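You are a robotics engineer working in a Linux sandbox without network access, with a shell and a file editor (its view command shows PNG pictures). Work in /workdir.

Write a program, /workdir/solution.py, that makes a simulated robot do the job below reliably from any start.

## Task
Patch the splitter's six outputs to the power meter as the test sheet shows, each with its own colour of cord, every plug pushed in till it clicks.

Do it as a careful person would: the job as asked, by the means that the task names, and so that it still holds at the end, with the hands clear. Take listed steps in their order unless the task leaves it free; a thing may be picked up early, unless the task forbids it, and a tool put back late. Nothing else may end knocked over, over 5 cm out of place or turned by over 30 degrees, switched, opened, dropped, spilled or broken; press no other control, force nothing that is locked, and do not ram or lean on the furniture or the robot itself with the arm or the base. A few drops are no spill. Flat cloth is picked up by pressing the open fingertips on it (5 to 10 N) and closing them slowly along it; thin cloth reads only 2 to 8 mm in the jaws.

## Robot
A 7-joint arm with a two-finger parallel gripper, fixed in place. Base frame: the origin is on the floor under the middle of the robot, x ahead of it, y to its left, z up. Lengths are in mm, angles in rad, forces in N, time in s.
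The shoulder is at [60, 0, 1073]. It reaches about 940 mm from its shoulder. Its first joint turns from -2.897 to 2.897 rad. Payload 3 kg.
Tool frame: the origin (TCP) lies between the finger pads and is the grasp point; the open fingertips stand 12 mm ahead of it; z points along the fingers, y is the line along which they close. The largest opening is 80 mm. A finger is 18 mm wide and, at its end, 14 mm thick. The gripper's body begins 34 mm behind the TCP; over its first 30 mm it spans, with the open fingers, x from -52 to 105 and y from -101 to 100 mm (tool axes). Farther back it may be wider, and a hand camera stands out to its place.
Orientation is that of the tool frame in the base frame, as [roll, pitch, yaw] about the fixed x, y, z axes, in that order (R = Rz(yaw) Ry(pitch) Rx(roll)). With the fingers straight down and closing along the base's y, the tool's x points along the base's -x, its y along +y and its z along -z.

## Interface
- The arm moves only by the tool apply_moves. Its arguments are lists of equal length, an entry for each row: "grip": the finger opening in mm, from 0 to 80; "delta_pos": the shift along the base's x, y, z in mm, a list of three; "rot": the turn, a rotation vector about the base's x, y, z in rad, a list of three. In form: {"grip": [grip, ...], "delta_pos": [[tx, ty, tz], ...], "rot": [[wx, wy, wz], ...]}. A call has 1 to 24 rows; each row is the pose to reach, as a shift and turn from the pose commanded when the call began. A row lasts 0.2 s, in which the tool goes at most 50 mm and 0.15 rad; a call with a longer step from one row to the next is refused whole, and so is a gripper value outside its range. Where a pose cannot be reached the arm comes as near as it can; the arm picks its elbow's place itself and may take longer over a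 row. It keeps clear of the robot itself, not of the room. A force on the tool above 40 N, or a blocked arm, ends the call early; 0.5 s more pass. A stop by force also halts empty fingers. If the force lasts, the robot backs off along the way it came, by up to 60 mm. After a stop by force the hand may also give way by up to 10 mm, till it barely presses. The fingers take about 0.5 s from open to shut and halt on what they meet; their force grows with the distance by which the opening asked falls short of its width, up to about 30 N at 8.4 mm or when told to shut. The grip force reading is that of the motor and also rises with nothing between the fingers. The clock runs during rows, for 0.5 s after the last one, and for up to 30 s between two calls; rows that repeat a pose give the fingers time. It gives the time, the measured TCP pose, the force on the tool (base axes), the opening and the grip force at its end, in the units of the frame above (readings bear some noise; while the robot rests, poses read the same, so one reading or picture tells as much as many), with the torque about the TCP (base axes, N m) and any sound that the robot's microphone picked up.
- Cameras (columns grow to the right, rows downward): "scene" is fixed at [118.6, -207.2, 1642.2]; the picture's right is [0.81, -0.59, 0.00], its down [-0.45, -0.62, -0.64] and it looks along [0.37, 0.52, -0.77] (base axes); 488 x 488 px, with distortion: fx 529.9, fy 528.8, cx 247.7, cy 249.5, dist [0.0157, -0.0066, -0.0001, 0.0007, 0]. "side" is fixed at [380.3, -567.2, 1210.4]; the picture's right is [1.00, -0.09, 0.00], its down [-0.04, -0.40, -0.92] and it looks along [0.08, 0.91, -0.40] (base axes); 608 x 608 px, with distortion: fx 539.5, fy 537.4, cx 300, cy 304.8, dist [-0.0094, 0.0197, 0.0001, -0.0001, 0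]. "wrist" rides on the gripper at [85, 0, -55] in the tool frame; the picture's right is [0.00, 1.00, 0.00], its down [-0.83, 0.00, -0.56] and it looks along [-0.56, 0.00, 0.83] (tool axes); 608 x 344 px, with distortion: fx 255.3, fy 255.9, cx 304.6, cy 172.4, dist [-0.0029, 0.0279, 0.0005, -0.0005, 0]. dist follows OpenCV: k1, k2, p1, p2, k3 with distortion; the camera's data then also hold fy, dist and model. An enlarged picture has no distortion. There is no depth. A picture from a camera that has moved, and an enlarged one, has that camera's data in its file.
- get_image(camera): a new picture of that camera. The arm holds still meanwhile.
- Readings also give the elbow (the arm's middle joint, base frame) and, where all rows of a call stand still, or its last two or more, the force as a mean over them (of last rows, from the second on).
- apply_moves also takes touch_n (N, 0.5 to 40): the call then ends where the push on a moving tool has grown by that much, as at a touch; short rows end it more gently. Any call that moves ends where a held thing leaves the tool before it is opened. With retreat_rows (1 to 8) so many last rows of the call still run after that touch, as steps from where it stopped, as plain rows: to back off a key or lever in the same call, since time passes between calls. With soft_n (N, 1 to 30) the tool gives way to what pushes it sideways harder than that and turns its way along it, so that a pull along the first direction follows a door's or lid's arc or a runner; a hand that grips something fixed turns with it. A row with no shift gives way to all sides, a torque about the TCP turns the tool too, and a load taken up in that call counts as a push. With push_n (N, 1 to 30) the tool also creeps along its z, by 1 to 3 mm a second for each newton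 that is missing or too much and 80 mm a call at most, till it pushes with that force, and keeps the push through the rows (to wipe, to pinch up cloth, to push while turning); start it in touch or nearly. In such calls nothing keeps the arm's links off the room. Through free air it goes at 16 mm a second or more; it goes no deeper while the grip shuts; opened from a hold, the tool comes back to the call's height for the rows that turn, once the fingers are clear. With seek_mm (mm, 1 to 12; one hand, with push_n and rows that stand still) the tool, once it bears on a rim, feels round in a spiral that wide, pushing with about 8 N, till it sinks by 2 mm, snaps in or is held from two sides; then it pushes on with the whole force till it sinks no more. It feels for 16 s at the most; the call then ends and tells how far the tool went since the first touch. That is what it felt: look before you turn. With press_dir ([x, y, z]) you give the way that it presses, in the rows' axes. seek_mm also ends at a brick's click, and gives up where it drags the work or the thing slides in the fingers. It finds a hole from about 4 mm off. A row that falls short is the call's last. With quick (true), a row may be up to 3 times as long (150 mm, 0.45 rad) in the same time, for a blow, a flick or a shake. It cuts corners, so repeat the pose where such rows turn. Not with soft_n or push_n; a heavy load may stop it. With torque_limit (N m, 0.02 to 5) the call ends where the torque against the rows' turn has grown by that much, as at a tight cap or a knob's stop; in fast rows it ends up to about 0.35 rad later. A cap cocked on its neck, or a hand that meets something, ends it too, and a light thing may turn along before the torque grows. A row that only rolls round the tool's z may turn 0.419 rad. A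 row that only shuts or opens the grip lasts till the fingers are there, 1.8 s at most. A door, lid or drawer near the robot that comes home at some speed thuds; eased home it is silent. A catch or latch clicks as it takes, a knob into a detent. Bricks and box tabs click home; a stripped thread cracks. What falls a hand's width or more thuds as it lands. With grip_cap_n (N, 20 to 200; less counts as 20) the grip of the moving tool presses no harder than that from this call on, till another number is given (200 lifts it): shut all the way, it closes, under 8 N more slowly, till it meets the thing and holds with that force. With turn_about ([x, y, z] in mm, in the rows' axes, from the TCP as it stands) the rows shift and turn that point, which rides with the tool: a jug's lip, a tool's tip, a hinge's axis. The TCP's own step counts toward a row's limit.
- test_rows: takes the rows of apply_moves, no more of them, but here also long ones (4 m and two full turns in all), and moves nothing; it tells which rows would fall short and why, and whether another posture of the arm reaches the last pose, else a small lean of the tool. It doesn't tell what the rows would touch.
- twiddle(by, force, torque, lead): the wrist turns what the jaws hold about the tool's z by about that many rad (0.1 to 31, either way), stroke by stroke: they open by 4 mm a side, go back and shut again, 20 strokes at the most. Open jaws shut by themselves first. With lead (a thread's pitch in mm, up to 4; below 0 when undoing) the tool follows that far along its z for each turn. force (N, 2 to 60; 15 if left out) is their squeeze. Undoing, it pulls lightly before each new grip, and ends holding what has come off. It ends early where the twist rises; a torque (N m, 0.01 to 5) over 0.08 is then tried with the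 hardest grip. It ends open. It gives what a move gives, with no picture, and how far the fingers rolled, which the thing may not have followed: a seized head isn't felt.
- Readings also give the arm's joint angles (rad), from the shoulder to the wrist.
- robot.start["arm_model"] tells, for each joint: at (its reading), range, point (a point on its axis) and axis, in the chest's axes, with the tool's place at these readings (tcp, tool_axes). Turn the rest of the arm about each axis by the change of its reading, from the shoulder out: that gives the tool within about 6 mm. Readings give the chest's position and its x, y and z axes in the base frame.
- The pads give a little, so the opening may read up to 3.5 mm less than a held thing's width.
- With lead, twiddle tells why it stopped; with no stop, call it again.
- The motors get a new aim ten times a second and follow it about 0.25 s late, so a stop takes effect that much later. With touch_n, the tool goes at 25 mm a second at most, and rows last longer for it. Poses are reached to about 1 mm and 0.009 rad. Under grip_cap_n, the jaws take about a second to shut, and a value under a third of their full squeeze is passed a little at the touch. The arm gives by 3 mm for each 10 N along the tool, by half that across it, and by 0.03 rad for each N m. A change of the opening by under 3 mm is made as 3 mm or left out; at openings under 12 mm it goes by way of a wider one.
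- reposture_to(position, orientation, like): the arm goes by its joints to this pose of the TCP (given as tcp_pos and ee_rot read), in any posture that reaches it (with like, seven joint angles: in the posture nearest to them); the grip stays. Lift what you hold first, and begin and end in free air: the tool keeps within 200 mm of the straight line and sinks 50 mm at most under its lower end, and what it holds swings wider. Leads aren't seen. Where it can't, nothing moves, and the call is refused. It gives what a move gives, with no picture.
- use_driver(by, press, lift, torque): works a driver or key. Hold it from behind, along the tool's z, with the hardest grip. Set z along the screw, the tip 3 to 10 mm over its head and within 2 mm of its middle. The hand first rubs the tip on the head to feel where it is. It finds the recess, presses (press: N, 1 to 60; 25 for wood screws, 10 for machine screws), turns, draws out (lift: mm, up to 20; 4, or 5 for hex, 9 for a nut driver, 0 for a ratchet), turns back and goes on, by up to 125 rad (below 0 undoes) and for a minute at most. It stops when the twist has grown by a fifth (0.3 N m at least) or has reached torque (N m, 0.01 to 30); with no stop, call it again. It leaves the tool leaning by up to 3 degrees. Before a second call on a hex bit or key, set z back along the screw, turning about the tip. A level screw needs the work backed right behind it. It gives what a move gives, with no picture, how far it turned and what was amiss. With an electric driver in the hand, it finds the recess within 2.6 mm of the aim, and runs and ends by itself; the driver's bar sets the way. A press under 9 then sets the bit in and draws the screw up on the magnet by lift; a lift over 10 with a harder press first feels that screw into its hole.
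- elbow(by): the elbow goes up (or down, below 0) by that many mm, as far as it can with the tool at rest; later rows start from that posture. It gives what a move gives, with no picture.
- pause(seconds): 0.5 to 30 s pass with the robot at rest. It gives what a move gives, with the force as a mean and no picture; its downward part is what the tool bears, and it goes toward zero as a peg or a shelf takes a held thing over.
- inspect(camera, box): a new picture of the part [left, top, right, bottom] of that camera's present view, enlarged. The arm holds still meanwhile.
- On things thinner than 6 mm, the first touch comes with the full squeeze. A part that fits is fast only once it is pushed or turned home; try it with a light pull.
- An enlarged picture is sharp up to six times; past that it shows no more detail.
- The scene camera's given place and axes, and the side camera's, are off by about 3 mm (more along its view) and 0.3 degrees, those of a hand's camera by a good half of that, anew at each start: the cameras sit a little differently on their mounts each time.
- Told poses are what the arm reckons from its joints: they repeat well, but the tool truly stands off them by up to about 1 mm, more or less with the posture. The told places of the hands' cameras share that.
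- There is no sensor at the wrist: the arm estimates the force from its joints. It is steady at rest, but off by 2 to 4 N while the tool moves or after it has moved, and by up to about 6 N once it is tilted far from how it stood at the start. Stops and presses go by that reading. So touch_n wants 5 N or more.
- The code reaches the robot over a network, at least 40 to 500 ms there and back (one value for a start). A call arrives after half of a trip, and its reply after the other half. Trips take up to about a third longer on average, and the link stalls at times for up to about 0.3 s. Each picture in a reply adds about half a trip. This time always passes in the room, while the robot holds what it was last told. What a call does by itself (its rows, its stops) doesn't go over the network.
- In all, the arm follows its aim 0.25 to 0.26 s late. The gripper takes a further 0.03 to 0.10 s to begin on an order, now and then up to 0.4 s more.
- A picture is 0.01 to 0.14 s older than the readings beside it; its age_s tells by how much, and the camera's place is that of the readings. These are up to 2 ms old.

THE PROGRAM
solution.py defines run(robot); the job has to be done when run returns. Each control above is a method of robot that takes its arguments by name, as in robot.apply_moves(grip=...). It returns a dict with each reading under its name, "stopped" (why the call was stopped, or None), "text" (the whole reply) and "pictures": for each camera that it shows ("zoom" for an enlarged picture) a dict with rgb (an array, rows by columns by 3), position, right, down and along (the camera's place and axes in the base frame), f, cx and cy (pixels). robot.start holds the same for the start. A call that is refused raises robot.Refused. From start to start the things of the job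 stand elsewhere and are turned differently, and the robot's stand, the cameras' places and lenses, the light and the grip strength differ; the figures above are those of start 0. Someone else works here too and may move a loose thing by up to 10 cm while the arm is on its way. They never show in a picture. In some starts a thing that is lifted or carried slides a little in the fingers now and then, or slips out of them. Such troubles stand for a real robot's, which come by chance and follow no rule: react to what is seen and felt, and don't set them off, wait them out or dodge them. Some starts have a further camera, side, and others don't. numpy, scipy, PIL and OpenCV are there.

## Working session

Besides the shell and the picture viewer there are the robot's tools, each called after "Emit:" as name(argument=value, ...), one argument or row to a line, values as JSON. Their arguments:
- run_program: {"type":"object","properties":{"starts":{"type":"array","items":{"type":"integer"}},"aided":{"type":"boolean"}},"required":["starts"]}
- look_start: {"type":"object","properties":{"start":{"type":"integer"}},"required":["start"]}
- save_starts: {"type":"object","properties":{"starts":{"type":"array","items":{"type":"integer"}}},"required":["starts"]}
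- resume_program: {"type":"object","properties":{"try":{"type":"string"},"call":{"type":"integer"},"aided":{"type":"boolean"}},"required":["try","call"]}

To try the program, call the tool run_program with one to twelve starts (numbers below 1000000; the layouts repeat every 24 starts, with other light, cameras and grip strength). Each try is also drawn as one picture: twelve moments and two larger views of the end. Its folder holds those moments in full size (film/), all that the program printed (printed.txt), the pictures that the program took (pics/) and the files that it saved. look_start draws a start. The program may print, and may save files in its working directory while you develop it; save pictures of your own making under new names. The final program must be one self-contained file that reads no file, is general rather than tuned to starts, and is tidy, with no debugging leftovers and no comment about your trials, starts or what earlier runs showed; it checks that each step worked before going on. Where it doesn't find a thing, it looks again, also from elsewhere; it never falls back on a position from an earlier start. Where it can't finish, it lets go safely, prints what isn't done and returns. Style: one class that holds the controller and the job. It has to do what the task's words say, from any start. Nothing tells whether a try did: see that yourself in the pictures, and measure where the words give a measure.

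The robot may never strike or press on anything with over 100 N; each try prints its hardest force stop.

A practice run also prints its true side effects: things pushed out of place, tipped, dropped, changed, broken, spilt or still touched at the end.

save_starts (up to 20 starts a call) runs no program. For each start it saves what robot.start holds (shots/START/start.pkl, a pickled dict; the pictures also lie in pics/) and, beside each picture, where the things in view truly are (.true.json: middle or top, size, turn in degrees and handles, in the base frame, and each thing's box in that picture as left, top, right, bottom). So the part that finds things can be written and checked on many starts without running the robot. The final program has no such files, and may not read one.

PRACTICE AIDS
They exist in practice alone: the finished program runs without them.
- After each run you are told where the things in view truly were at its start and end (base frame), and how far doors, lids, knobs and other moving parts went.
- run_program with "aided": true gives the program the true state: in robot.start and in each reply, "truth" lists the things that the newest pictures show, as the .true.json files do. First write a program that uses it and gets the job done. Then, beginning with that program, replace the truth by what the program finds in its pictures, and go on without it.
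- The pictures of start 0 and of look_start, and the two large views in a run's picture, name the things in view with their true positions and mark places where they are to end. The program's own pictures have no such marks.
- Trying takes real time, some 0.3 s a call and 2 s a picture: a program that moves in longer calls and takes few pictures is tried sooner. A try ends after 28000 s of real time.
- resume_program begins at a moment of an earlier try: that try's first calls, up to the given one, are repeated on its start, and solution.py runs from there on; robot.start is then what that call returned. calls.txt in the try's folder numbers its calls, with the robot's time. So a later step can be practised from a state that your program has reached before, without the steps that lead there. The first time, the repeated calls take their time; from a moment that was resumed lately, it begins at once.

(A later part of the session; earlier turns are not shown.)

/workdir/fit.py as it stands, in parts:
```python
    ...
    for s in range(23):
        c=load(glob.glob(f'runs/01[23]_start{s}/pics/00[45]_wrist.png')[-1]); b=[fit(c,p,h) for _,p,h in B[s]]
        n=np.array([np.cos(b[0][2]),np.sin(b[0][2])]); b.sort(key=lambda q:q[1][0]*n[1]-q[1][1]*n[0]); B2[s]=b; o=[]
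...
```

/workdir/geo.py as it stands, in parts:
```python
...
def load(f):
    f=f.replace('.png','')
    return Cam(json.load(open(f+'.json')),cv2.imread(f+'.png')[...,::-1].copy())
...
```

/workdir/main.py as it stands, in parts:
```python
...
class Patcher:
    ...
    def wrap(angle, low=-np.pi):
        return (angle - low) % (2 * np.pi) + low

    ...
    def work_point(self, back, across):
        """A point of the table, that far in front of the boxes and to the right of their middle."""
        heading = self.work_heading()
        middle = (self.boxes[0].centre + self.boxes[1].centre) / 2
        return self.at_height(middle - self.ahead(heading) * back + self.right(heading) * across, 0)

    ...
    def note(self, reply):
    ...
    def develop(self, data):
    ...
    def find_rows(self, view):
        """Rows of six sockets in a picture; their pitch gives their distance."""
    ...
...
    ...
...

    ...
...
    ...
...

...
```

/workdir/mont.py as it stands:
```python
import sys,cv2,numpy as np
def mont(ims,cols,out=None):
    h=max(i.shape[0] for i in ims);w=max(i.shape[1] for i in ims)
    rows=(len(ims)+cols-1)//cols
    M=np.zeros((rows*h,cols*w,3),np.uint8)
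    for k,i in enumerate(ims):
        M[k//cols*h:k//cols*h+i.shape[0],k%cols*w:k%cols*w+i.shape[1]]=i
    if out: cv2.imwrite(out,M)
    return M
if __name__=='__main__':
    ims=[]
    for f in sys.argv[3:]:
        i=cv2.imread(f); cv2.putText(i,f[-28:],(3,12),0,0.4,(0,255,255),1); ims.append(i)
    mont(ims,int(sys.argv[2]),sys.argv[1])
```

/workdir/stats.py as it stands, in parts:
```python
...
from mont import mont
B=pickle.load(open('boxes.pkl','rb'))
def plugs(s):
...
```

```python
                self.gains = view.gains
                self.calibrate_mount()
            for guess in self.find_rows(view):
                if any(np.linalg.norm(guess.centre - box.centre) < 200 for box in found):
                    continue
                box = self.measure_box(guess, free_height=True)
                if box is not None:
                    found.append(box)
                    self.table = np.mean([box.centre[2] for box in found]) - self.SOCKET_HEIGHT
            if len(found) >= 2:
                self.boxes = sorted(sorted(found, key=lambda box: -box.score)[:2], key=lambda box: box.light)
                for box in self.boxes:
                    box.origin = self.box_middle(box)
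                    print('box', box.centre.round(1), np.degrees(box.heading).round(1), round(box.score, 1))
                return
        raise RuntimeError('the splitter and the meter were not found')

    def update_box(self, box, fit):
        box.centre, box.heading = fit.centre, fit.heading

    def box_middle(self, box):
        return box.centre + self.ahead(box.heading) * self.BOX_DEPTH / 2

    def proudness(self, box, neighbour):
        """How far the neighbour stands ahead of a box's front, within the hand's width of its sockets."""
        front = neighbour.centre + np.outer(np.linspace(-0.5, 0.5, 66) * self.BOX_WIDTH,
                                            self.right(neighbour.heading)) - box.centre
        near = abs(front @ self.right(box.heading)) < 2.5 * self.PITCH + 106
        return np.max(-front[near] @ self.ahead(box.heading), initial=-np.inf)

    def plan_nudge(self, box, neighbour):
        """Where to push a box's front, and how far, to line it up with the least shift of its middle."""
        inward = np.sign((neighbour.centre - box.centre) @ self.right(box.heading))
        plans = []
        for across in inward * self.PITCH * np.arange(-1, 4):
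            arm = self.right(box.heading) * across
            for push in np.arange(3.0, 70.0, 2.0):
                heading = box.heading + push * across / (134 ** 2 + across ** 2)
                moved = SimpleNamespace(heading=heading, centre=(
                    box.centre + arm + self.ahead(box.heading) * push - self.right(heading) * across))
                shift = np.linalg.norm(self.box_middle(moved) - box.origin)
                proud = max(self.proudness(neighbour, moved), self.proudness(moved, neighbour))
                if shift < self.NUDGE_LIMIT:
                    plans.append((10 * max(proud - self.PROUD_LIMIT + 4, 0) + shift, across, push))
        return min(plans)[1:] if plans else None

    def make_room(self):
        """Ease a box back where it would keep the hand from its neighbour's inner sockets."""
        for _ in range(3):
            box, neighbour = max((self.boxes, self.boxes[::-1]), key=lambda pair: self.proudness(*pair[::-1]))
            proud = self.proudness(neighbour, box)
            plan = self.plan_nudge(box, neighbour) if proud > self.PROUD_LIMIT else None
            print('proud', round(proud, 1), plan, np.linalg.norm(self.box_middle(box) - box.origin).round(1))
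            if plan is None:
                return
            across, push = plan
            forward = self.ahead(box.heading)
            touch = box.centre + self.right(box.heading) * across - forward * 14 + UP * 22
            self.grip = 0.0
            if not self.come_over(touch - forward * 30, box.heading, self.LEAN):
                return
            self.move(touch - forward * 30)
            self.move(touch + forward * 5, step=3, touch_n=5)
            self.move(self.pos + forward * (push + 7), step=2, touch_n=32)
            self.move(self.pos - forward * 40)
            guess = SimpleNamespace(centre=box.centre + forward * push / 2, heading=box.heading)
            fit = self.measure_box(guess)
            if fit is None:
                raise RuntimeError('a box was lost from sight')
            self.update_box(box, fit)

    # ------------------------------------------------------------------ the test sheet

    def read_sheet(self):
        self.grip = 80.0
        self.travel(self.work_point(210, 0) + UP * 430, self.work_heading(), np.radians(40))
        self.picture()
        self.sheet = {'blue': (0, 2), 'orange': (1, 0), 'green': (2, 4), 'brown': (3, 1), 'red': (4, 5),
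                      'yellow': (5, 3)}

    # ------------------------------------------------------------------ cords on the table

    def tints(self, rgb):
        """How well each pixel, given against the table's white, matches each colour of cord."""
        red, green, blue = np.moveaxis(rgb, -1, 0)
        hue = np.degrees(np.arctan2(0.866 * (green - blue), red - (green + blue) / 2))
        chroma = np.ptp(rgb, axis=-1)
        tints = {colour: np.minimum(chroma / full, 1) * np.exp(-0.5 * (((hue - mid + 180) % 360 - 180) / width) ** 2)
                 for colour, (mid, width, full) in self.COLOURS.items()}
        bright = np.clip((chroma / np.maximum(1.03 - rgb.min(-1), 0.05) - 0.62) / 0.25, 0, 1)
        tints['orange'] *= bright
        tints['brown'] *= 1 - bright
        return tints

    def open_view(self, view):
        """Mask of the picture that the fingers, the boxes and the seated plugs leave free."""
        half = self.reply['grip_width'] / 2
        solids = [self.pos + self.rot.apply([(x, side * (half + y), z) for x in (-12, 12) for y, z in (
            (-2, 14), (17, 14), (-2, -30), (30, -30))]) for side in (-1, 1)]
        for box in self.boxes:
            solids.append(np.array([self.at_height(
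                box.centre + self.right(box.heading) * side * (self.BOX_WIDTH / 2 + 2) + self.ahead(box.heading) * deep,
                high) for side in (-1, 1) for deep in (-2, self.BOX_DEPTH) for high in (8, self.BOX_HEIGHT + 2)]))
        for colour, index in self.plugged:
            box = self.boxes[index]
            solids.append(np.array([
                self.socket(box, self.sheet[colour][index]) + self.right(box.heading) * side
                - self.ahead(box.heading) * out + UP * high for side in (-8, 8) for out in (0, 42) for high in (-7, 7)]))
        mask = np.ones(view.rgb.shape[:2], np.uint8)
        for solid in solids:
            corners = np.clip(self.project(view, solid), -5000, 5000).astype(np.int32)
            cv2.fillConvexPoly(mask, cv2.convexHull(corners), 0)
        return mask.astype(np.float32)

    def chart(self, view, centre, half):
        """A plan of the table round a point, a pixel to the millimetre, sorted by colour of cord."""
        origin = self.at_height(centre - half, self.PLUG_AXIS)
        grid = (origin, np.eye(3)[0], np.eye(3)[1], (2 * half, 2 * half))
        seen = self.rectify(view, self.open_view(view), *grid) > 0.99
        rgb = cv2.GaussianBlur(self.rectify(view, view.rgb, *grid), (0, 0), 0.6)
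        grey = np.where(seen, rgb.mean(2), 180)
        white = cv2.medianBlur(np.clip(grey * 0.8, 30, 255).astype(np.uint8), 35) / np.float32(0.8)
        rgb = np.where(seen[..., None], rgb / white[..., None], 1).astype(np.float32)
        tints = self.tints(rgb)
        wires = np.max(list(tints.values()), axis=0) > 0.25
        return SimpleNamespace(origin=origin, eye=view.eye, rgb=rgb, seen=seen, white=white, tints=tints, wires=wires)

    def read_chart(self, chart, layer, points):
        return self.sample(layer.astype(np.float32, copy=False), (points - chart.origin)[..., :2])

    def match_plug(self, chart, colour, centre, heading):
        """Match a plug's coloured outline near a point; returns the likeness and the best centre."""
        forward, right = self.ahead(heading), self.right(heading)
        sight = (centre - chart.eye) / (chart.eye[2] - centre[2])
        slant = np.array([sight @ forward, sight @ right])
        template = np.zeros((4 * 23, 4 * 67), np.uint8)
        for outline, half_height in ((((-3, 4.5), (17, 4.5)), 4), (((-25, 2), (-3, 3.5)), 1), (((-40, 1.5), (-25, 1.5)), 0)):
            corners = [np.array([along + 35.5, side * wide + 11.5]) + level * half_height * slant
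                       for along, wide in outline for side in (-1, 1) for level in (-1, 1)]
            cv2.fillConvexPoly(template, cv2.convexHull(np.round(np.array(corners) * 4 - 0.5).astype(np.int32)), 255)
        template = cv2.GaussianBlur(cv2.resize(template, (67, 23), interpolation=cv2.INTER_AREA) / np.float32(255),
                                    (0, 0), 0.9)
        corner = centre - forward * 51 - right * 16 - chart.origin
        patch = cv2.warpAffine(chart.tints[colour], np.c_[forward[:2], right[:2], corner[:2]], (99, 33),
                               flags=cv2.INTER_LINEAR | cv2.WARP_INVERSE_MAP)
        likeness = np.nan_to_num(cv2.matchTemplate(patch, template, cv2.TM_CCOEFF_NORMED))
        row, column = np.unravel_index(likeness.argmax(), likeness.shape)
        return likeness[row, column], centre + forward * (column - 16) + right * (row - 5)

    def find_plugs(self, chart):
        """The plugs that lie in a chart."""
        plugs = []
        for colour, tint in chart.tints.items():
            solid = cv2.GaussianBlur(tint, (0, 0), 3.5)
            rows, columns = np.nonzero((solid > 0.4) & (solid == cv2.dilate(solid, np.ones((19, 19), np.uint8))))
            for index in np.argsort(-solid[rows, columns])[:14]:
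                centre = chart.origin + [columns[index], rows[index], 0]
                heading = 0.0
                for turns in (np.arange(0, 360, 10), np.arange(-6, 7, 2), (-1, 0, 1)):
                    fits = [(*self.match_plug(chart, colour, centre, heading + turn), heading + turn)
                            for turn in np.radians(turns)]
                    likeness, centre, heading = max(fits, key=lambda fit: fit[0])
                plug = SimpleNamespace(colour=colour, centre=centre, heading=self.wrap(heading), likeness=likeness)
                body = self.read_chart(chart, tint, self.patch(centre, heading, (0, 14), (0, 2))).mean()
                nose = self.read_chart(chart, tint, self.patch(centre, heading, (21, 26), (0, 2))).mean()
                around = self.patch(centre, heading, (-22, 26), (0, 7))
                if (likeness > 0.68 and body > 0.4 and nose < 0.6 * body
                        and self.read_chart(chart, chart.seen, around).mean() > 0.9
                        and self.read_chart(chart, chart.white, around).mean() > 90):
                    plugs.append(plug)
        return self.distinct(plugs)

    def patch(self, centre, heading, along, across):
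        """Points a millimetre apart within a range along a line and a range on both sides of it."""
        sides = np.arange(across[0], across[1] + 0.5)
        along, across = np.meshgrid(np.arange(along[0], along[1] + 0.5), np.append(-sides[::-1], sides))
        return centre + along[..., None] * self.ahead(heading) + across[..., None] * self.right(heading)

    def distinct(self, plugs):
        """The best sighting of each plug, and no more plugs of a colour than are loose."""
        kept = []
        for plug in sorted(plugs, key=lambda plug: -plug.likeness):
            alike = [other for other in kept if other.colour == plug.colour]
            if (len(alike) < len(self.open_ends(plug.colour))
                    and all(np.linalg.norm(plug.centre - other.centre) > 25 for other in alike)
                    and all(np.linalg.norm(plug.centre - other.centre) > 6 for other in kept)):
                kept.append(plug)
        return kept

    def open_ends(self, colour):
        return [index for index in (0, 1) if (colour, index) not in self.plugged]

    def trace(self, chart, plug, length=200):
        """Follow a cord from its plug: (distance, point, heading towards the plug) every 5 mm."""
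        tint = cv2.GaussianBlur(chart.tints[plug.colour], (0, 0), 0.8)
        points = plug.centre - np.outer(np.arange(5, 26, 5), self.ahead(plug.heading))
        paths, headings, scores = points[None], np.full((1, 5), plug.heading), np.zeros(1)
        bends = np.radians(np.arange(-18, 19, 6))
        for _ in range(5, length // 5):
            heading = (headings[:, -1:] + bends).ravel()
            parent = np.repeat(np.arange(len(paths)), len(bends))
            point = paths[parent, -1] - 5 * self.ahead(heading)
            score = (scores[:, None] - 1.5 * bends ** 2).ravel() + self.read_chart(chart, tint, point)
            order = np.argsort(-score)
            cells = np.round(np.c_[point[order, :2], heading[order] * 8])
            best = order[np.sort(np.unique(cells, axis=0, return_index=True)[1])[:80]]
            paths = np.concatenate([paths[parent[best]], point[best, None]], 1)
            headings, scores = np.c_[headings[parent[best]], heading[best]], score[best]
        support = self.read_chart(chart, tint, paths[0]) > 0.12
        count = np.cumsum(np.where(support, 1, -1)).argmax() + 1
        smooth = np.convolve(np.pad(headings[0], (1, 2), mode='edge'), np.ones(4) / 4, 'valid')
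        return [(5.0 * (index + 1), paths[0, index], smooth[index]) for index in range(count)]

    def survey(self, close=False):
        """Look over the table in front of the boxes for loose plugs."""
        if close:
            stations = [(back, across) for back in (90, 260) for across in (-390, -130, 130, 390)]
        else:
            stations = [(170, across) for across in (-270, 0, 270)]
        plugs = []
        for back, across in stations:
            point = self.work_point(back, across)
            view = self.aim_at(point, 250 if close else 350, self.work_heading() + (0.4 if close else 0))
            plugs += self.find_plugs(self.chart(view, point, 260 if close else 340))
        self.loose = self.distinct(plugs)
        if self.area is None:
            corners = [self.socket(box, index) for box in self.boxes for index in (-1, 6)]
            corners += [self.work_point(230, across) for across in (-200, 200)] + [plug.centre for plug in self.loose]
            self.area = cv2.convexHull(np.float32(corners)[:, :2].copy())
        print('survey', [(plug.colour, *plug.centre[:2].round().tolist(), round(np.degrees(plug.heading)),
                          round(float(plug.likeness), 2)) for plug in self.loose])

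    def examine(self, expected):
        """Look closely at a plug; returns it with its surroundings, or None if it is not there."""
        chart = self.chart(self.aim_at(expected.centre, 250, self.work_heading()), expected.centre, 240)
        plugs = self.find_plugs(chart)
        elsewhere = [plug for plug in self.loose if plug is not expected
                     and self.read_chart(chart, chart.seen, self.patch(plug.centre, plug.heading, (-50, 50), (0, 30))).min() < 0.5
                     and all(other.colour != plug.colour or np.linalg.norm(other.centre - plug.centre) > 60
                             for other in plugs)]
        self.loose = self.distinct(plugs + elsewhere)
        alike = [plug for plug in plugs if plug.colour == expected.colour and any(plug is kept for kept in self.loose)]
        if not alike:
            return None
        plug = min(alike, key=lambda plug: np.linalg.norm(plug.centre - expected.centre))
        if np.linalg.norm(plug.centre - expected.centre) > 45:
            return None
        plug.chart, plug.cord = chart, self.trace(chart, plug)
        plug.others = self.foreign(chart, plug)
        plug.neighbours = [other for other in self.loose if other is not plug]
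        return plug

    def foreign(self, chart, plug):
        """The chart's cords and plugs, less this plug and the start of its cord."""
        own = np.zeros(chart.wires.shape, np.uint8)
        line = np.array([plug.centre] + [point for _, point, _ in plug.cord])
        cv2.polylines(own, [np.round(line - chart.origin)[:, :2].astype(np.int32)], False, 1, 7)
        body = self.patch(plug.centre, plug.heading, (-18, 22), (0, 7)).reshape(-1, 3)
        cv2.fillConvexPoly(own, cv2.convexHull(np.round(body - chart.origin)[:, :2].astype(np.int32)), 1)
        return (chart.wires & (own == 0)).astype(np.float32)

    # ------------------------------------------------------------------ freeing a plug

    def clutter(self, plug, centre, heading, along, across):
        """Area of other cords within a patch on each side of a line."""
        values = self.read_chart(plug.chart, plug.others, self.patch(centre, heading, along, across))
        return values[:len(values) // 2].sum(), values[len(values) // 2:].sum()

    def meets_plug(self, plug, centre, heading):
        """Whether the fingers or the camera would come down on another plug."""
        for other in plug.neighbours:
            offset = other.centre + np.outer(np.arange(-20, 26, 5), self.ahead(other.heading)) - centre
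            along, across = offset @ self.ahead(heading), abs(offset @ self.right(heading))
            if np.any((along > -12) & (along < 18) & (across < 29)) or np.any((abs(along + 97) < 20) & (across < 19)):
                return True
        return False

    def accessible(self, point, heading, lean=LEAN, margin=5.0):
        pos = self.at_height(point, self.tip_drop(lean))
        return self.in_reach(pos, heading, lean) and self.clearance(pos, heading, lean) > margin

    def is_crossed(self, plug):
        """Whether another cord runs over or under the plug's body."""
        return min(self.clutter(plug, plug.centre, plug.heading, (-12, 26), (8, 12))) > 5

    def is_crowded(self, plug):
        return sum(self.clutter(plug, plug.centre, plug.heading, (-10, 8), (8, 25))) > 6

    def choose_hold(self, plug):
        """The best place to take a plug or its cord for laying it elsewhere."""
        holds = []
        options = [(-3.0, plug.centre + self.ahead(plug.heading) * 3, plug.heading)] + plug.cord[2:22]
        for distance, point, heading in options:
            if distance < 0:
                cost = 70 if self.is_crossed(plug) else 0
            else:
                cost = 20 + distance / 3 + min(6 * sum(self.clutter(plug, point, heading, (-9, 7), (3, 23))), 90)
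            for facing, lean, extra in ((heading, self.LEAN, 0), (heading + np.pi, np.radians(8), 30)):
                if self.accessible(point, facing, lean):
                    holds.append(SimpleNamespace(
                        distance=distance, point=point, heading=facing, lean=lean, along=heading,
                        cost=cost + extra + 80 * self.meets_plug(plug, point, facing)))
        return min(holds, key=lambda hold: hold.cost, default=None)

    def choose_spot(self, plug, hold):
        """A clear place and heading for a plug, which the hand reaches both to lay and to take it."""
        chart = plug.chart
        room = cv2.distanceTransform((chart.seen & (plug.others == 0)).astype(np.uint8), cv2.DIST_L2, 3)
        shifts = np.stack(np.meshgrid(np.arange(-160, 161, 10), np.arange(-160, 161, 10), 0), -1).reshape(-1, 3)
        anchors = [self.socket(self.boxes[index], self.sheet[colour][index])
                   for colour, index in self.plugged if colour == plug.colour]
        spots = []
        for heading in self.work_heading() + np.radians(np.arange(-90, 91, 15)):
            turn = self.wrap(heading - hold.along)
            outline = np.array([self.ahead(heading) * along + self.right(heading) * across
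                                for along in (-14, -3, 8, 20, 30) for across in (-20, -10, 0, 10, 20)])
            free = self.read_chart(chart, room, (plug.centre + shifts)[:, None] + outline).min(1)
            pull = shifts @ self.ahead(hold.along)
            costs = (np.linalg.norm(shifts, axis=1) / 4 + np.maximum(pull, 0) / 2 + 25 * abs(turn)
                     + 12 * np.maximum(12 - free, 0) + 100 * (free < 3) + 60 * (np.linalg.norm(shifts, axis=1) < 35))
            spots += [(cost, plug.centre + shift, heading, turn) for cost, shift in zip(costs, shifts)]
        for _, centre, heading, turn in sorted(spots, key=lambda spot: spot[0]):
            hand = centre - self.ahead(heading) * hold.distance
            if (cv2.pointPolygonTest(self.area, (centre[0], centre[1]), True) > 0 and self.radius(centre) < 790
                    and all(np.linalg.norm(centre - anchor) < self.CORD_SPAN for anchor in anchors)
                    and self.box_gap(centre[None])[0] > 95 and self.accessible(centre, heading, margin=20)
                    and self.accessible(hand, hold.heading + turn, hold.lean, 10)):
                return hand, hold.heading + turn
        return None

    def relay(self, plug, hold):
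        """Lay a plug in a clear place."""
        spot = self.choose_spot(plug, hold)
        if spot is None:
            return False
        hand, heading = spot
        floor = self.tip_drop(hold.lean)
        print('relay', plug.colour, hold.distance, round(hold.cost), hand.round(), round(np.degrees(heading)))
        self.grip = self.OPENING if hold.distance < 0 else 16.0
        if not self.come_over(self.at_height(hold.point, floor), hold.heading, hold.lean,
                              [(self.at_height(hand, floor + 5), heading, hold.lean)]):
            return False
        self.lower(hold.point, hold.heading, hold.lean, self.OVER_CORDS if hold.distance < 0 else 0)
        self.set_grip(0.0)
        back = self.pos - self.ahead(hold.along) * (35 if self.is_crossed(plug) else 5)
        if self.clearance(back, hold.heading, hold.lean) < 3:
            back = self.pos
        path = [(back + UP * 6, hold.heading), (self.at_height((back + hand) / 2, floor + 30), None),
                (self.at_height(hand, floor + 22), heading)]
        for pos, facing in path:
            if facing is None:
                facing = hold.heading + self.wrap(heading - hold.heading) / 2
            if self.clearance(pos, facing, hold.lean) < 3 or not self.drag(pos, facing):
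                break
        self.put_down()
        plug.centre = self.at_height(self.pos, self.PLUG_AXIS) + self.ahead(
            hold.along + self.heading - hold.heading) * hold.distance
        return True

    def put_down(self):
        """Lower what the fingers hold to the table, let go and rise."""
        if self.clearance(self.at_height(self.pos, 20), self.heading, self.lean) > 2:
            self.move(self.at_height(self.pos, self.tip_drop(self.lean) + 5), step=6, touch_n=7)
        self.set_grip(self.OPENING)
        self.rise()

    def rake(self, plug):
        """Hook the shut fingertips behind a cord that lies against a box and draw it out."""
        box = min(self.boxes, key=lambda box: np.linalg.norm(box.centre - plug.centre))
        line = [(-7.0, plug.centre + self.ahead(plug.heading) * 7, plug.heading)] + plug.cord
        points = np.array([point for _, point, _ in line])
        widths = np.array([4.5 if distance < 5 else 3.0 if distance < 25 else 1.5 for distance, _, _ in line])
        floor = self.tip_drop(self.LEAN)
        options = []
        for distance, point, _ in line:
            heading = min(self.boxes, key=lambda box: np.linalg.norm(box.centre - point)).heading
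            forward = self.ahead(heading)
            beside = abs((points - point) @ self.right(heading)) < 17
            edge = np.max(((points - point) @ forward + widths)[beside])
            for gap in (8, 5, 2.5, -3):
                pos = self.at_height(point + forward * (edge + gap + 2.6), floor)
                if (edge < 25 and self.in_reach(pos, heading, self.LEAN)
                        and self.clearance(pos, heading, self.LEAN) > 1.5):
                    cost = abs(distance - 55) + {8: 0, 5: 10, 2.5: 45, -3: 150 + 3 * abs(distance + 7)}[gap]
                    options.append((cost, distance, gap, pos, heading))
                    break
        if not options:
            return False
        _, distance, gap, pos, heading = min(options, key=lambda option: option[0])
        front = (box.centre - pos) @ self.ahead(box.heading)
        stroke = np.clip(135 - front + max(distance - 55, 0) / 2, 45, 150) if gap > 0 else 30
        end = pos - self.ahead(heading) * stroke
        print('rake', plug.colour, distance, gap, round(front), round(stroke))
        self.grip = 0.0
        if not self.come_over(pos, heading, self.LEAN, [(end, heading, self.LEAN)]):
            return False
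        height = self.lower(pos, heading, self.LEAN)
        if height > 1.8:
            self.rows([-UP * 1.0] * 2)
            self.rows(np.outer(np.arange(1, 9), -self.ahead(heading) * 2.5))
            height = self.lower(self.pos + self.ahead(heading) * 12, heading, self.LEAN) if False else height
        self.drag(self.at_height(end, floor + min(height, 1.0) + 0.6))
        self.move(self.pos + self.ahead(heading) * 4 + UP * 12)
        self.rise()
        plug.centre = plug.centre - self.ahead(heading) * stroke * 0.7
        return True

    # ------------------------------------------------------------------ plugging in

    def holding(self):
        return 6.8 < self.reply['grip_width'] < 9.4

    def pick(self, plug, high, then):
        """Take a plug by its body; returns where its nose is from the TCP (ahead, down), or None."""
        offset = 1.5 if high else 0.0
        point = plug.centre + self.ahead(plug.heading) * offset
        self.grip = self.OPENING
        if not self.come_over(self.at_height(point, self.tip_drop(self.LEAN)), plug.heading, self.LEAN, then):
            return None
        height = self.lower(point, plug.heading, self.LEAN, self.OVER_CORDS if high else 0)
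        ground = self.table + (height if abs(height) < 1.8 and not high else 0)
        width = self.set_grip(0.0) if height < self.OVER_CORDS + 1.6 else 0
        print('pick', plug.colour, 'high' if high else 'deep', round(height, 1), width)
        if not width or not self.holding():
            self.set_grip(self.OPENING)
            self.rise()
            return None
        return SimpleNamespace(
            nose=self.PLUG_HALF_LENGTH - (self.pos - plug.centre) @ self.ahead(plug.heading),
            drop=self.pos[2] - ground - self.PLUG_AXIS)

    def staging(self, box, index):
        return self.at_height(self.socket(box, index) - self.ahead(box.heading) * 70, self.CARRY_HEIGHT)

    def carry(self, box, index):
        """Bring the held plug in front of its socket."""
        goal = self.staging(box, index)
        start = self.at_height(self.pos, 55)
        if self.clearance(start - self.ahead(self.heading) * 15, self.heading, self.LEAN) > 5:
            start -= self.ahead(self.heading) * 15
        turn = self.turn_between(start, self.heading, goal, box.heading)

        def is_clear(via):
            return all(self.clearance(begin + share * (end - begin), self.heading + turn * (part + share) / 2,
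                                      self.LEAN) > 6
                       for part, (begin, end) in enumerate(((start, via), (via, goal))) for share in np.linspace(0, 1, 9))

        middle = (start + goal) / 2
        detours = [middle - self.ahead(self.work_heading()) * back + UP * up
                   for back, up in ((0, 0), (30, 20), (60, 40), (90, 70))]
        via = next((via for via in detours if is_clear(via)), detours[-1])
        path = ((start, self.heading), (via, self.heading + turn / 2), (goal, box.heading))
        return all(self.drag(pos, heading, self.LEAN) and self.holding() for pos, heading in path)

    def press(self, forward, rest, limit, end):
        """Push on in small steps till the latch clicks, the force passes a limit or the hand the end."""
        for _ in range(14):
            self.rows([forward * 1.0, forward * 2.0, forward * 2.0])
            push = (rest - self.force) @ forward
            print('   press', round((self.pos - end) @ forward, 1), round(push, 1), self.reply.get('heard'))
            if self.reply.get('heard'):
                return True
            if push > limit or (self.pos - end) @ forward > 5 or not self.holding():
                break
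        return False

    def ease_off(self, forward, rest):
        self.rows([forward * ((self.force - rest) @ forward) / self.STIFFNESS] * 2)

    def insert(self, box, index, held):
        """Push the held plug into its socket till it clicks."""
        fit = self.fit_row(self.picture(), box.centre, box.heading)
        print('refit', (fit.centre - box.centre).round(1), np.degrees(fit.heading - box.heading).round(1),
              round(fit.score, 1))
        if fit.score < 5:
            return False
        self.update_box(box, fit)
        forward = self.ahead(box.heading)
        mouth = self.socket(box, index) - forward * held.nose + UP * held.drop
        end = mouth + forward * self.SOCKET_DEPTH
        self.move(mouth - forward * 12, box.heading, self.LEAN, step=12)
        if not self.settle(mouth - forward * 4, box.heading, self.LEAN, 0.5) or not self.holding():
            return False
        rest = self.force
        self.rows(np.outer([2, 4, 5, 5], forward))
        clicked = self.press(forward, rest, 13, end)
        if not clicked and self.holding():
            self.ease_off(forward, rest)
            self.rows(np.zeros((3, 3)), push_n=10, seek_mm=4, press_dir=forward.tolist())
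            print('   seek', (self.pos - end).round(1), self.reply.get('heard'), self.reply['stopped'])
            clicked = bool(self.reply.get('heard')) or self.press(forward, rest, 22, end)
        print('insert', clicked, 'lateral', round((self.pos - end) @ self.right(box.heading), 1),
              'z', round(self.pos[2] - end[2], 1))
        self.ease_off(forward, rest)
        return clicked

    def withdraw(self):
        """Let go of a seated plug and rise clear of it."""
        self.set_grip(self.OPENING)
        self.move(self.pos + UP * 18 - self.ahead(self.heading) * 8, step=10)
        self.move(self.pos + UP * 15 - self.ahead(self.heading) * 22)
        self.rise()

    def give_back(self, box):
        """Take a plug that did not go in away from its box and lay it down."""
        self.move(self.pos - self.ahead(box.heading) * 20, step=4, touch_n=10)
        self.drag(self.at_height(self.pos - self.ahead(box.heading) * 90, 60))
        self.put_down()

    def plug_in(self, plug, high):
        ends = self.open_ends(plug.colour)
        mates = [other for other in self.loose if other.colour == plug.colour and other is not plug]
        side = self.boxes[1].centre - self.boxes[0].centre
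        reference = mates[0].centre if mates else self.work_point(0, 0)
        end = ends[0] if len(ends) == 1 else int((plug.centre - reference) @ side > 0)
        box, index = self.boxes[end], self.sheet[plug.colour][end]
        seat = self.socket(box, index) - self.ahead(box.heading) * 15 + UP * 11
        held = self.pick(plug, high, [(self.staging(box, index), box.heading, self.LEAN),
                                      (seat, box.heading, self.LEAN)])
        if held is None:
            return False
        if not self.carry(box, index):
            print('carry failed', self.reply['stopped'], self.reply['grip_width'], self.force)
            self.put_down()
        elif self.insert(box, index, held):
            self.withdraw()
            self.plugged.add((plug.colour, end))
            self.loose = [other for other in self.loose if other is not plug]
            print(f'{plug.colour} plugged into the {("splitter", "meter")[end]} at {self.reply["time"]:.0f} s')
            return True
        else:
            self.give_back(box)
        plug.centre = self.at_height(self.pos, self.PLUG_AXIS)
        return False

    # ------------------------------------------------------------------ the job

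    def is_walled_in(self, plug):
        return self.clearance(self.at_height(plug.centre, self.tip_drop(self.LEAN)), plug.heading, self.LEAN) <= 5

    def next_plug(self, setbacks):
        """Plugs against a box come first, then those that slack loops of cord would soon cover."""
        heading, middle = self.work_heading(), self.work_point(0, 0)

        def rank(plug):
            offset = plug.centre - middle
            return (abs(offset @ self.right(heading)) + abs(offset @ self.ahead(heading)) / 2
                    - 1000 * self.is_walled_in(plug) + 400 * max(setbacks[plug.colour] - 3, 0))

        return min(self.loose, key=rank, default=None)

    def handle(self, plug, tries):
        """Do the next thing that a plug needs; tells whether it went in."""
        direct = self.accessible(plug.centre, plug.heading) and not self.meets_plug(plug, plug.centre, plug.heading)
        crossed, crowded = self.is_crossed(plug), self.is_crowded(plug)
        print('handle', plug.colour, plug.centre.round(1), np.degrees(plug.heading).round(), round(float(plug.likeness), 2),
              'direct', direct, 'crossed', crossed, 'crowded', crowded, 'cord', len(plug.cord) * 5)
        if any(self.is_walled_in(other) for other in [plug]) or not direct or (crossed and tries % 4 < 3):
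            hold = self.choose_hold(plug)
            if hold is None or (self.is_walled_in(plug) and hold.cost > 80) or not self.relay(plug, hold):
                self.rake(plug)
            return False
        return self.plug_in(plug, crowded or crossed)

    def patch_all(self):
        setbacks = dict.fromkeys(self.sheet, 0)
        searches = 0
        for _ in range(70):
            if len(self.plugged) == 2 * len(self.sheet):
                return
            expected = self.next_plug(setbacks)
            if expected is None:
                searches += 1
                if searches > 4:
                    return
                self.survey(close=searches > 1)
                continue
            plug = self.examine(expected)
            if plug is None:
                continue
            if self.handle(plug, setbacks[plug.colour]):
                setbacks[plug.colour] = searches = 0
            else:
                setbacks[plug.colour] += 1

    def run(self):
        try:
            self.locate_boxes()
            self.read_sheet()
            self.make_room()
            self.survey()
            self.patch_all()
        except (RuntimeError, self.robot.Refused) as trouble:
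            print('stopped:', trouble)
        self.rise()
        for box in self.boxes:
            self.face_view(box)
        print('plugged', len(self.plugged))


def run(robot):
    Patcher(robot).run()
```

```text
New file created successfully at /workdir/main.py
```

```bash
cd /workdir && cat > off.py <<'E'
"""offline helpers: a Patcher that looks at saved pictures"""
import json,pickle,glob,cv2,numpy as np,time
from types import SimpleNamespace as NS
from scipy.spatial.transform import Rotation
import main
def data(f):
    d=json.load(open(f[:-4]+'.json')); d['rgb']=cv2.imread(f)[...,::-1].copy(); return d
def mk():
    st=pickle.load(open('shots/0/start.pkl','rb')); return main.Patcher(NS(start=st,Refused=Exception))
def see(P,f,grip=80):
    d=data(f)
    if 'dist' in d:
        A=np.array([d['right'],d['down'],d['along']]); T=np.array([[0,1,0],[-.829,0,-.559],[-.559,0,.829]])
        R=Rotation.from_matrix(A.T@T); P.note(dict(tcp_pos=np.array(d['position'])-R.apply(P.CAMERA),ee_rot=R.as_euler('xyz'),force=[0,0,0],grip_width=grip))
    return P.develop(d)
E
cat > t1.py <<'E'
from off import *
from stats import plugs
B=pickle.load(open('boxes.pkl','rb'))
for s in range(23):
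    P=mk(); v=see(P,glob.glob(f'runs/01[23]_start{s}/pics/00[45]_wrist.png')[-1]); t0=time.time()
    R=P.find_rows(v); t1=time.time()
    o=[(round(b.score,1),round(min(np.linalg.norm(b.centre-q[1]) for q in B[s])),round(b.light)) for b in R]
    P.boxes=[NS(centre=q[1],heading=q[2]) for q in B[s]]; P.table=740
    ch=P.chart(v,P.work_point(170,0),480); F=P.find_plugs(ch); T=plugs(s); e=[];bad=[]
    for p in F:
        t=min([t for t in T if t[0]==p.colour],key=lambda t:np.linalg.norm(t[1]-p.centre)); d=np.linalg.norm((t[1]-p.centre)[:2])
        if d>15 or abs(P.wrap(t[2]-p.heading))>.6: bad.append((p.colour,p.centre.round().tolist(),round(float(p.likeness),2),round(d)))
        elif p.colour!='yellow': e.append((d,abs(np.degrees(P.wrap(t[2]-p.heading))),p.likeness))
    vis=[t for t in T if P.read_chart(ch,ch.seen,P.patch(t[1],t[2],(-25,28),(0,8))).min()>.5]
    miss=[t[0] for t in vis if not any(p.colour==t[0] and np.linalg.norm(t[1]-p.centre)<15 for p in F)]
    e=np.array(e); print(s,[tuple(map(float,x)) for x in o],len(F),'err',e[:,0].max().round(1),e[:,1].max().round(),'lk',e[:,2].min().round(2),'miss',miss,'bad',bad,round(t1-t0,1),round(time.time()-t1,1))
E
python3 t1.py
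```

```text
0 [(5.7, 8.0, 30.0), (7.8, 1.0, 134.0)] 9 err 5.4 2.0 lk 0.91 miss [] bad [] 0.6 6.4
1 [(10.5, 2.0, 141.0), (5.7, 1.0, 35.0)] 8 err 7.6 2.0 lk 0.92 miss [] bad [] 0.5 6.0
2 [(8.0, 2.0, 22.0), (8.8, 3.0, 136.0)] 9 err 5.1 4.0 lk 0.89 miss [] bad [] 0.6 5.7
3 [(12.8, 1.0, 140.0), (6.9, 0.0, 16.0)] 7 err 2.4 2.0 lk 0.93 miss [] bad [] 0.4 5.4
4 [(7.3, 3.0, 31.0), (9.2, 1.0, 137.0)] 8 err 4.7 2.0 lk 0.92 miss [] bad [] 0.4 4.7
5 [(8.0, 3.0, 27.0), (10.4, 0.0, 148.0)] 9 err 4.1 3.0 lk 0.89 miss [] bad [] 0.4 5.6
6 [(6.4, 6.0, 30.0), (12.0, 2.0, 127.0)] 8 err 3.1 3.0 lk 0.95 miss [] bad [] 0.4 3.8
7 [(4.0, 7.0, 28.0), (5.9, 2.0, 123.0)] 11 err 2.4 3.0 lk 0.87 miss [] bad [] 0.6 4.8
8 [(4.4, 4.0, 23.0), (6.7, 4.0, 127.0)] 7 err 3.8 3.0 lk 0.87 miss [] bad [] 0.7 6.1
9 [(5.7, 2.0, 15.0), (6.0, 2.0, 131.0)] 12 err 4.0 6.0 lk 0.84 miss [] bad [] 0.3 3.4
10 [(4.6, 1.0, 28.0), (9.1, 1.0, 128.0)] 8 err 3.2 3.0 lk 0.89 miss [] bad [] 0.3 5.0
11 [(7.1, 0.0, 20.0), (8.9, 1.0, 139.0)] 11 err 5.2 2.0 lk 0.88 miss [] bad [] 0.3 3.5
12 [(7.8, 4.0, 139.0), (7.6, 5.0, 24.0)] 12 err 6.5 5.0 lk 0.88 miss [] bad [] 0.3 3.8
13 [(5.1, 3.0, 16.0), (7.5, 1.0, 122.0)] 7 err 1.9 3.0 lk 0.89 miss ['red'] bad [] 0.6 5.8
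14 [(5.1, 8.0, 20.0), (7.3, 4.0, 130.0)] 9 err 2.7 3.0 lk 0.89 miss [] bad [] 0.4 5.1
15 [(11.1, 1.0, 137.0), (7.6, 2.0, 11.0)] 12 err 3.4 3.0 lk 0.88 miss [] bad [] 0.3 4.4
16 [(11.6, 0.0, 138.0), (11.3, 0.0, 22.0)] 12 err 6.5 4.0 lk 0.86 miss [] bad [] 0.3 4.3
17 [(12.1, 0.0, 137.0), (7.3, 2.0, 22.0)] 12 err 1.9 4.0 lk 0.9 miss [] bad [] 0.3 3.2
18 [(9.2, 1.0, 26.0), (16.5, 1.0, 136.0)] 7 err 2.9 2.0 lk 0.9 miss [] bad [('yellow', [300.0, 338.0, 744.0], 0.72, 185)] 0.5 2.4
19 [(4.7, 3.0, 32.0), (5.6, 0.0, 137.0)] 10 err 7.8 4.0 lk 0.91 miss [] bad [] 0.3 4.5
20 [(8.6, 5.0, 23.0), (8.2, 2.0, 135.0)] 12 err 3.9 8.0 lk 0.84 miss [] bad [] 0.3 4.6
21 [(5.6, 4.0, 23.0), (6.3, 3.0, 133.0)] 8 err 7.7 2.0 lk 0.87 miss [] bad [] 0.4 5.6
22 [(7.9, 5.0, 29.0), (11.7, 4.0, 144.0)] 11 err 2.8 2.0 lk 0.92 miss [] bad [] 0.4 3.9
```

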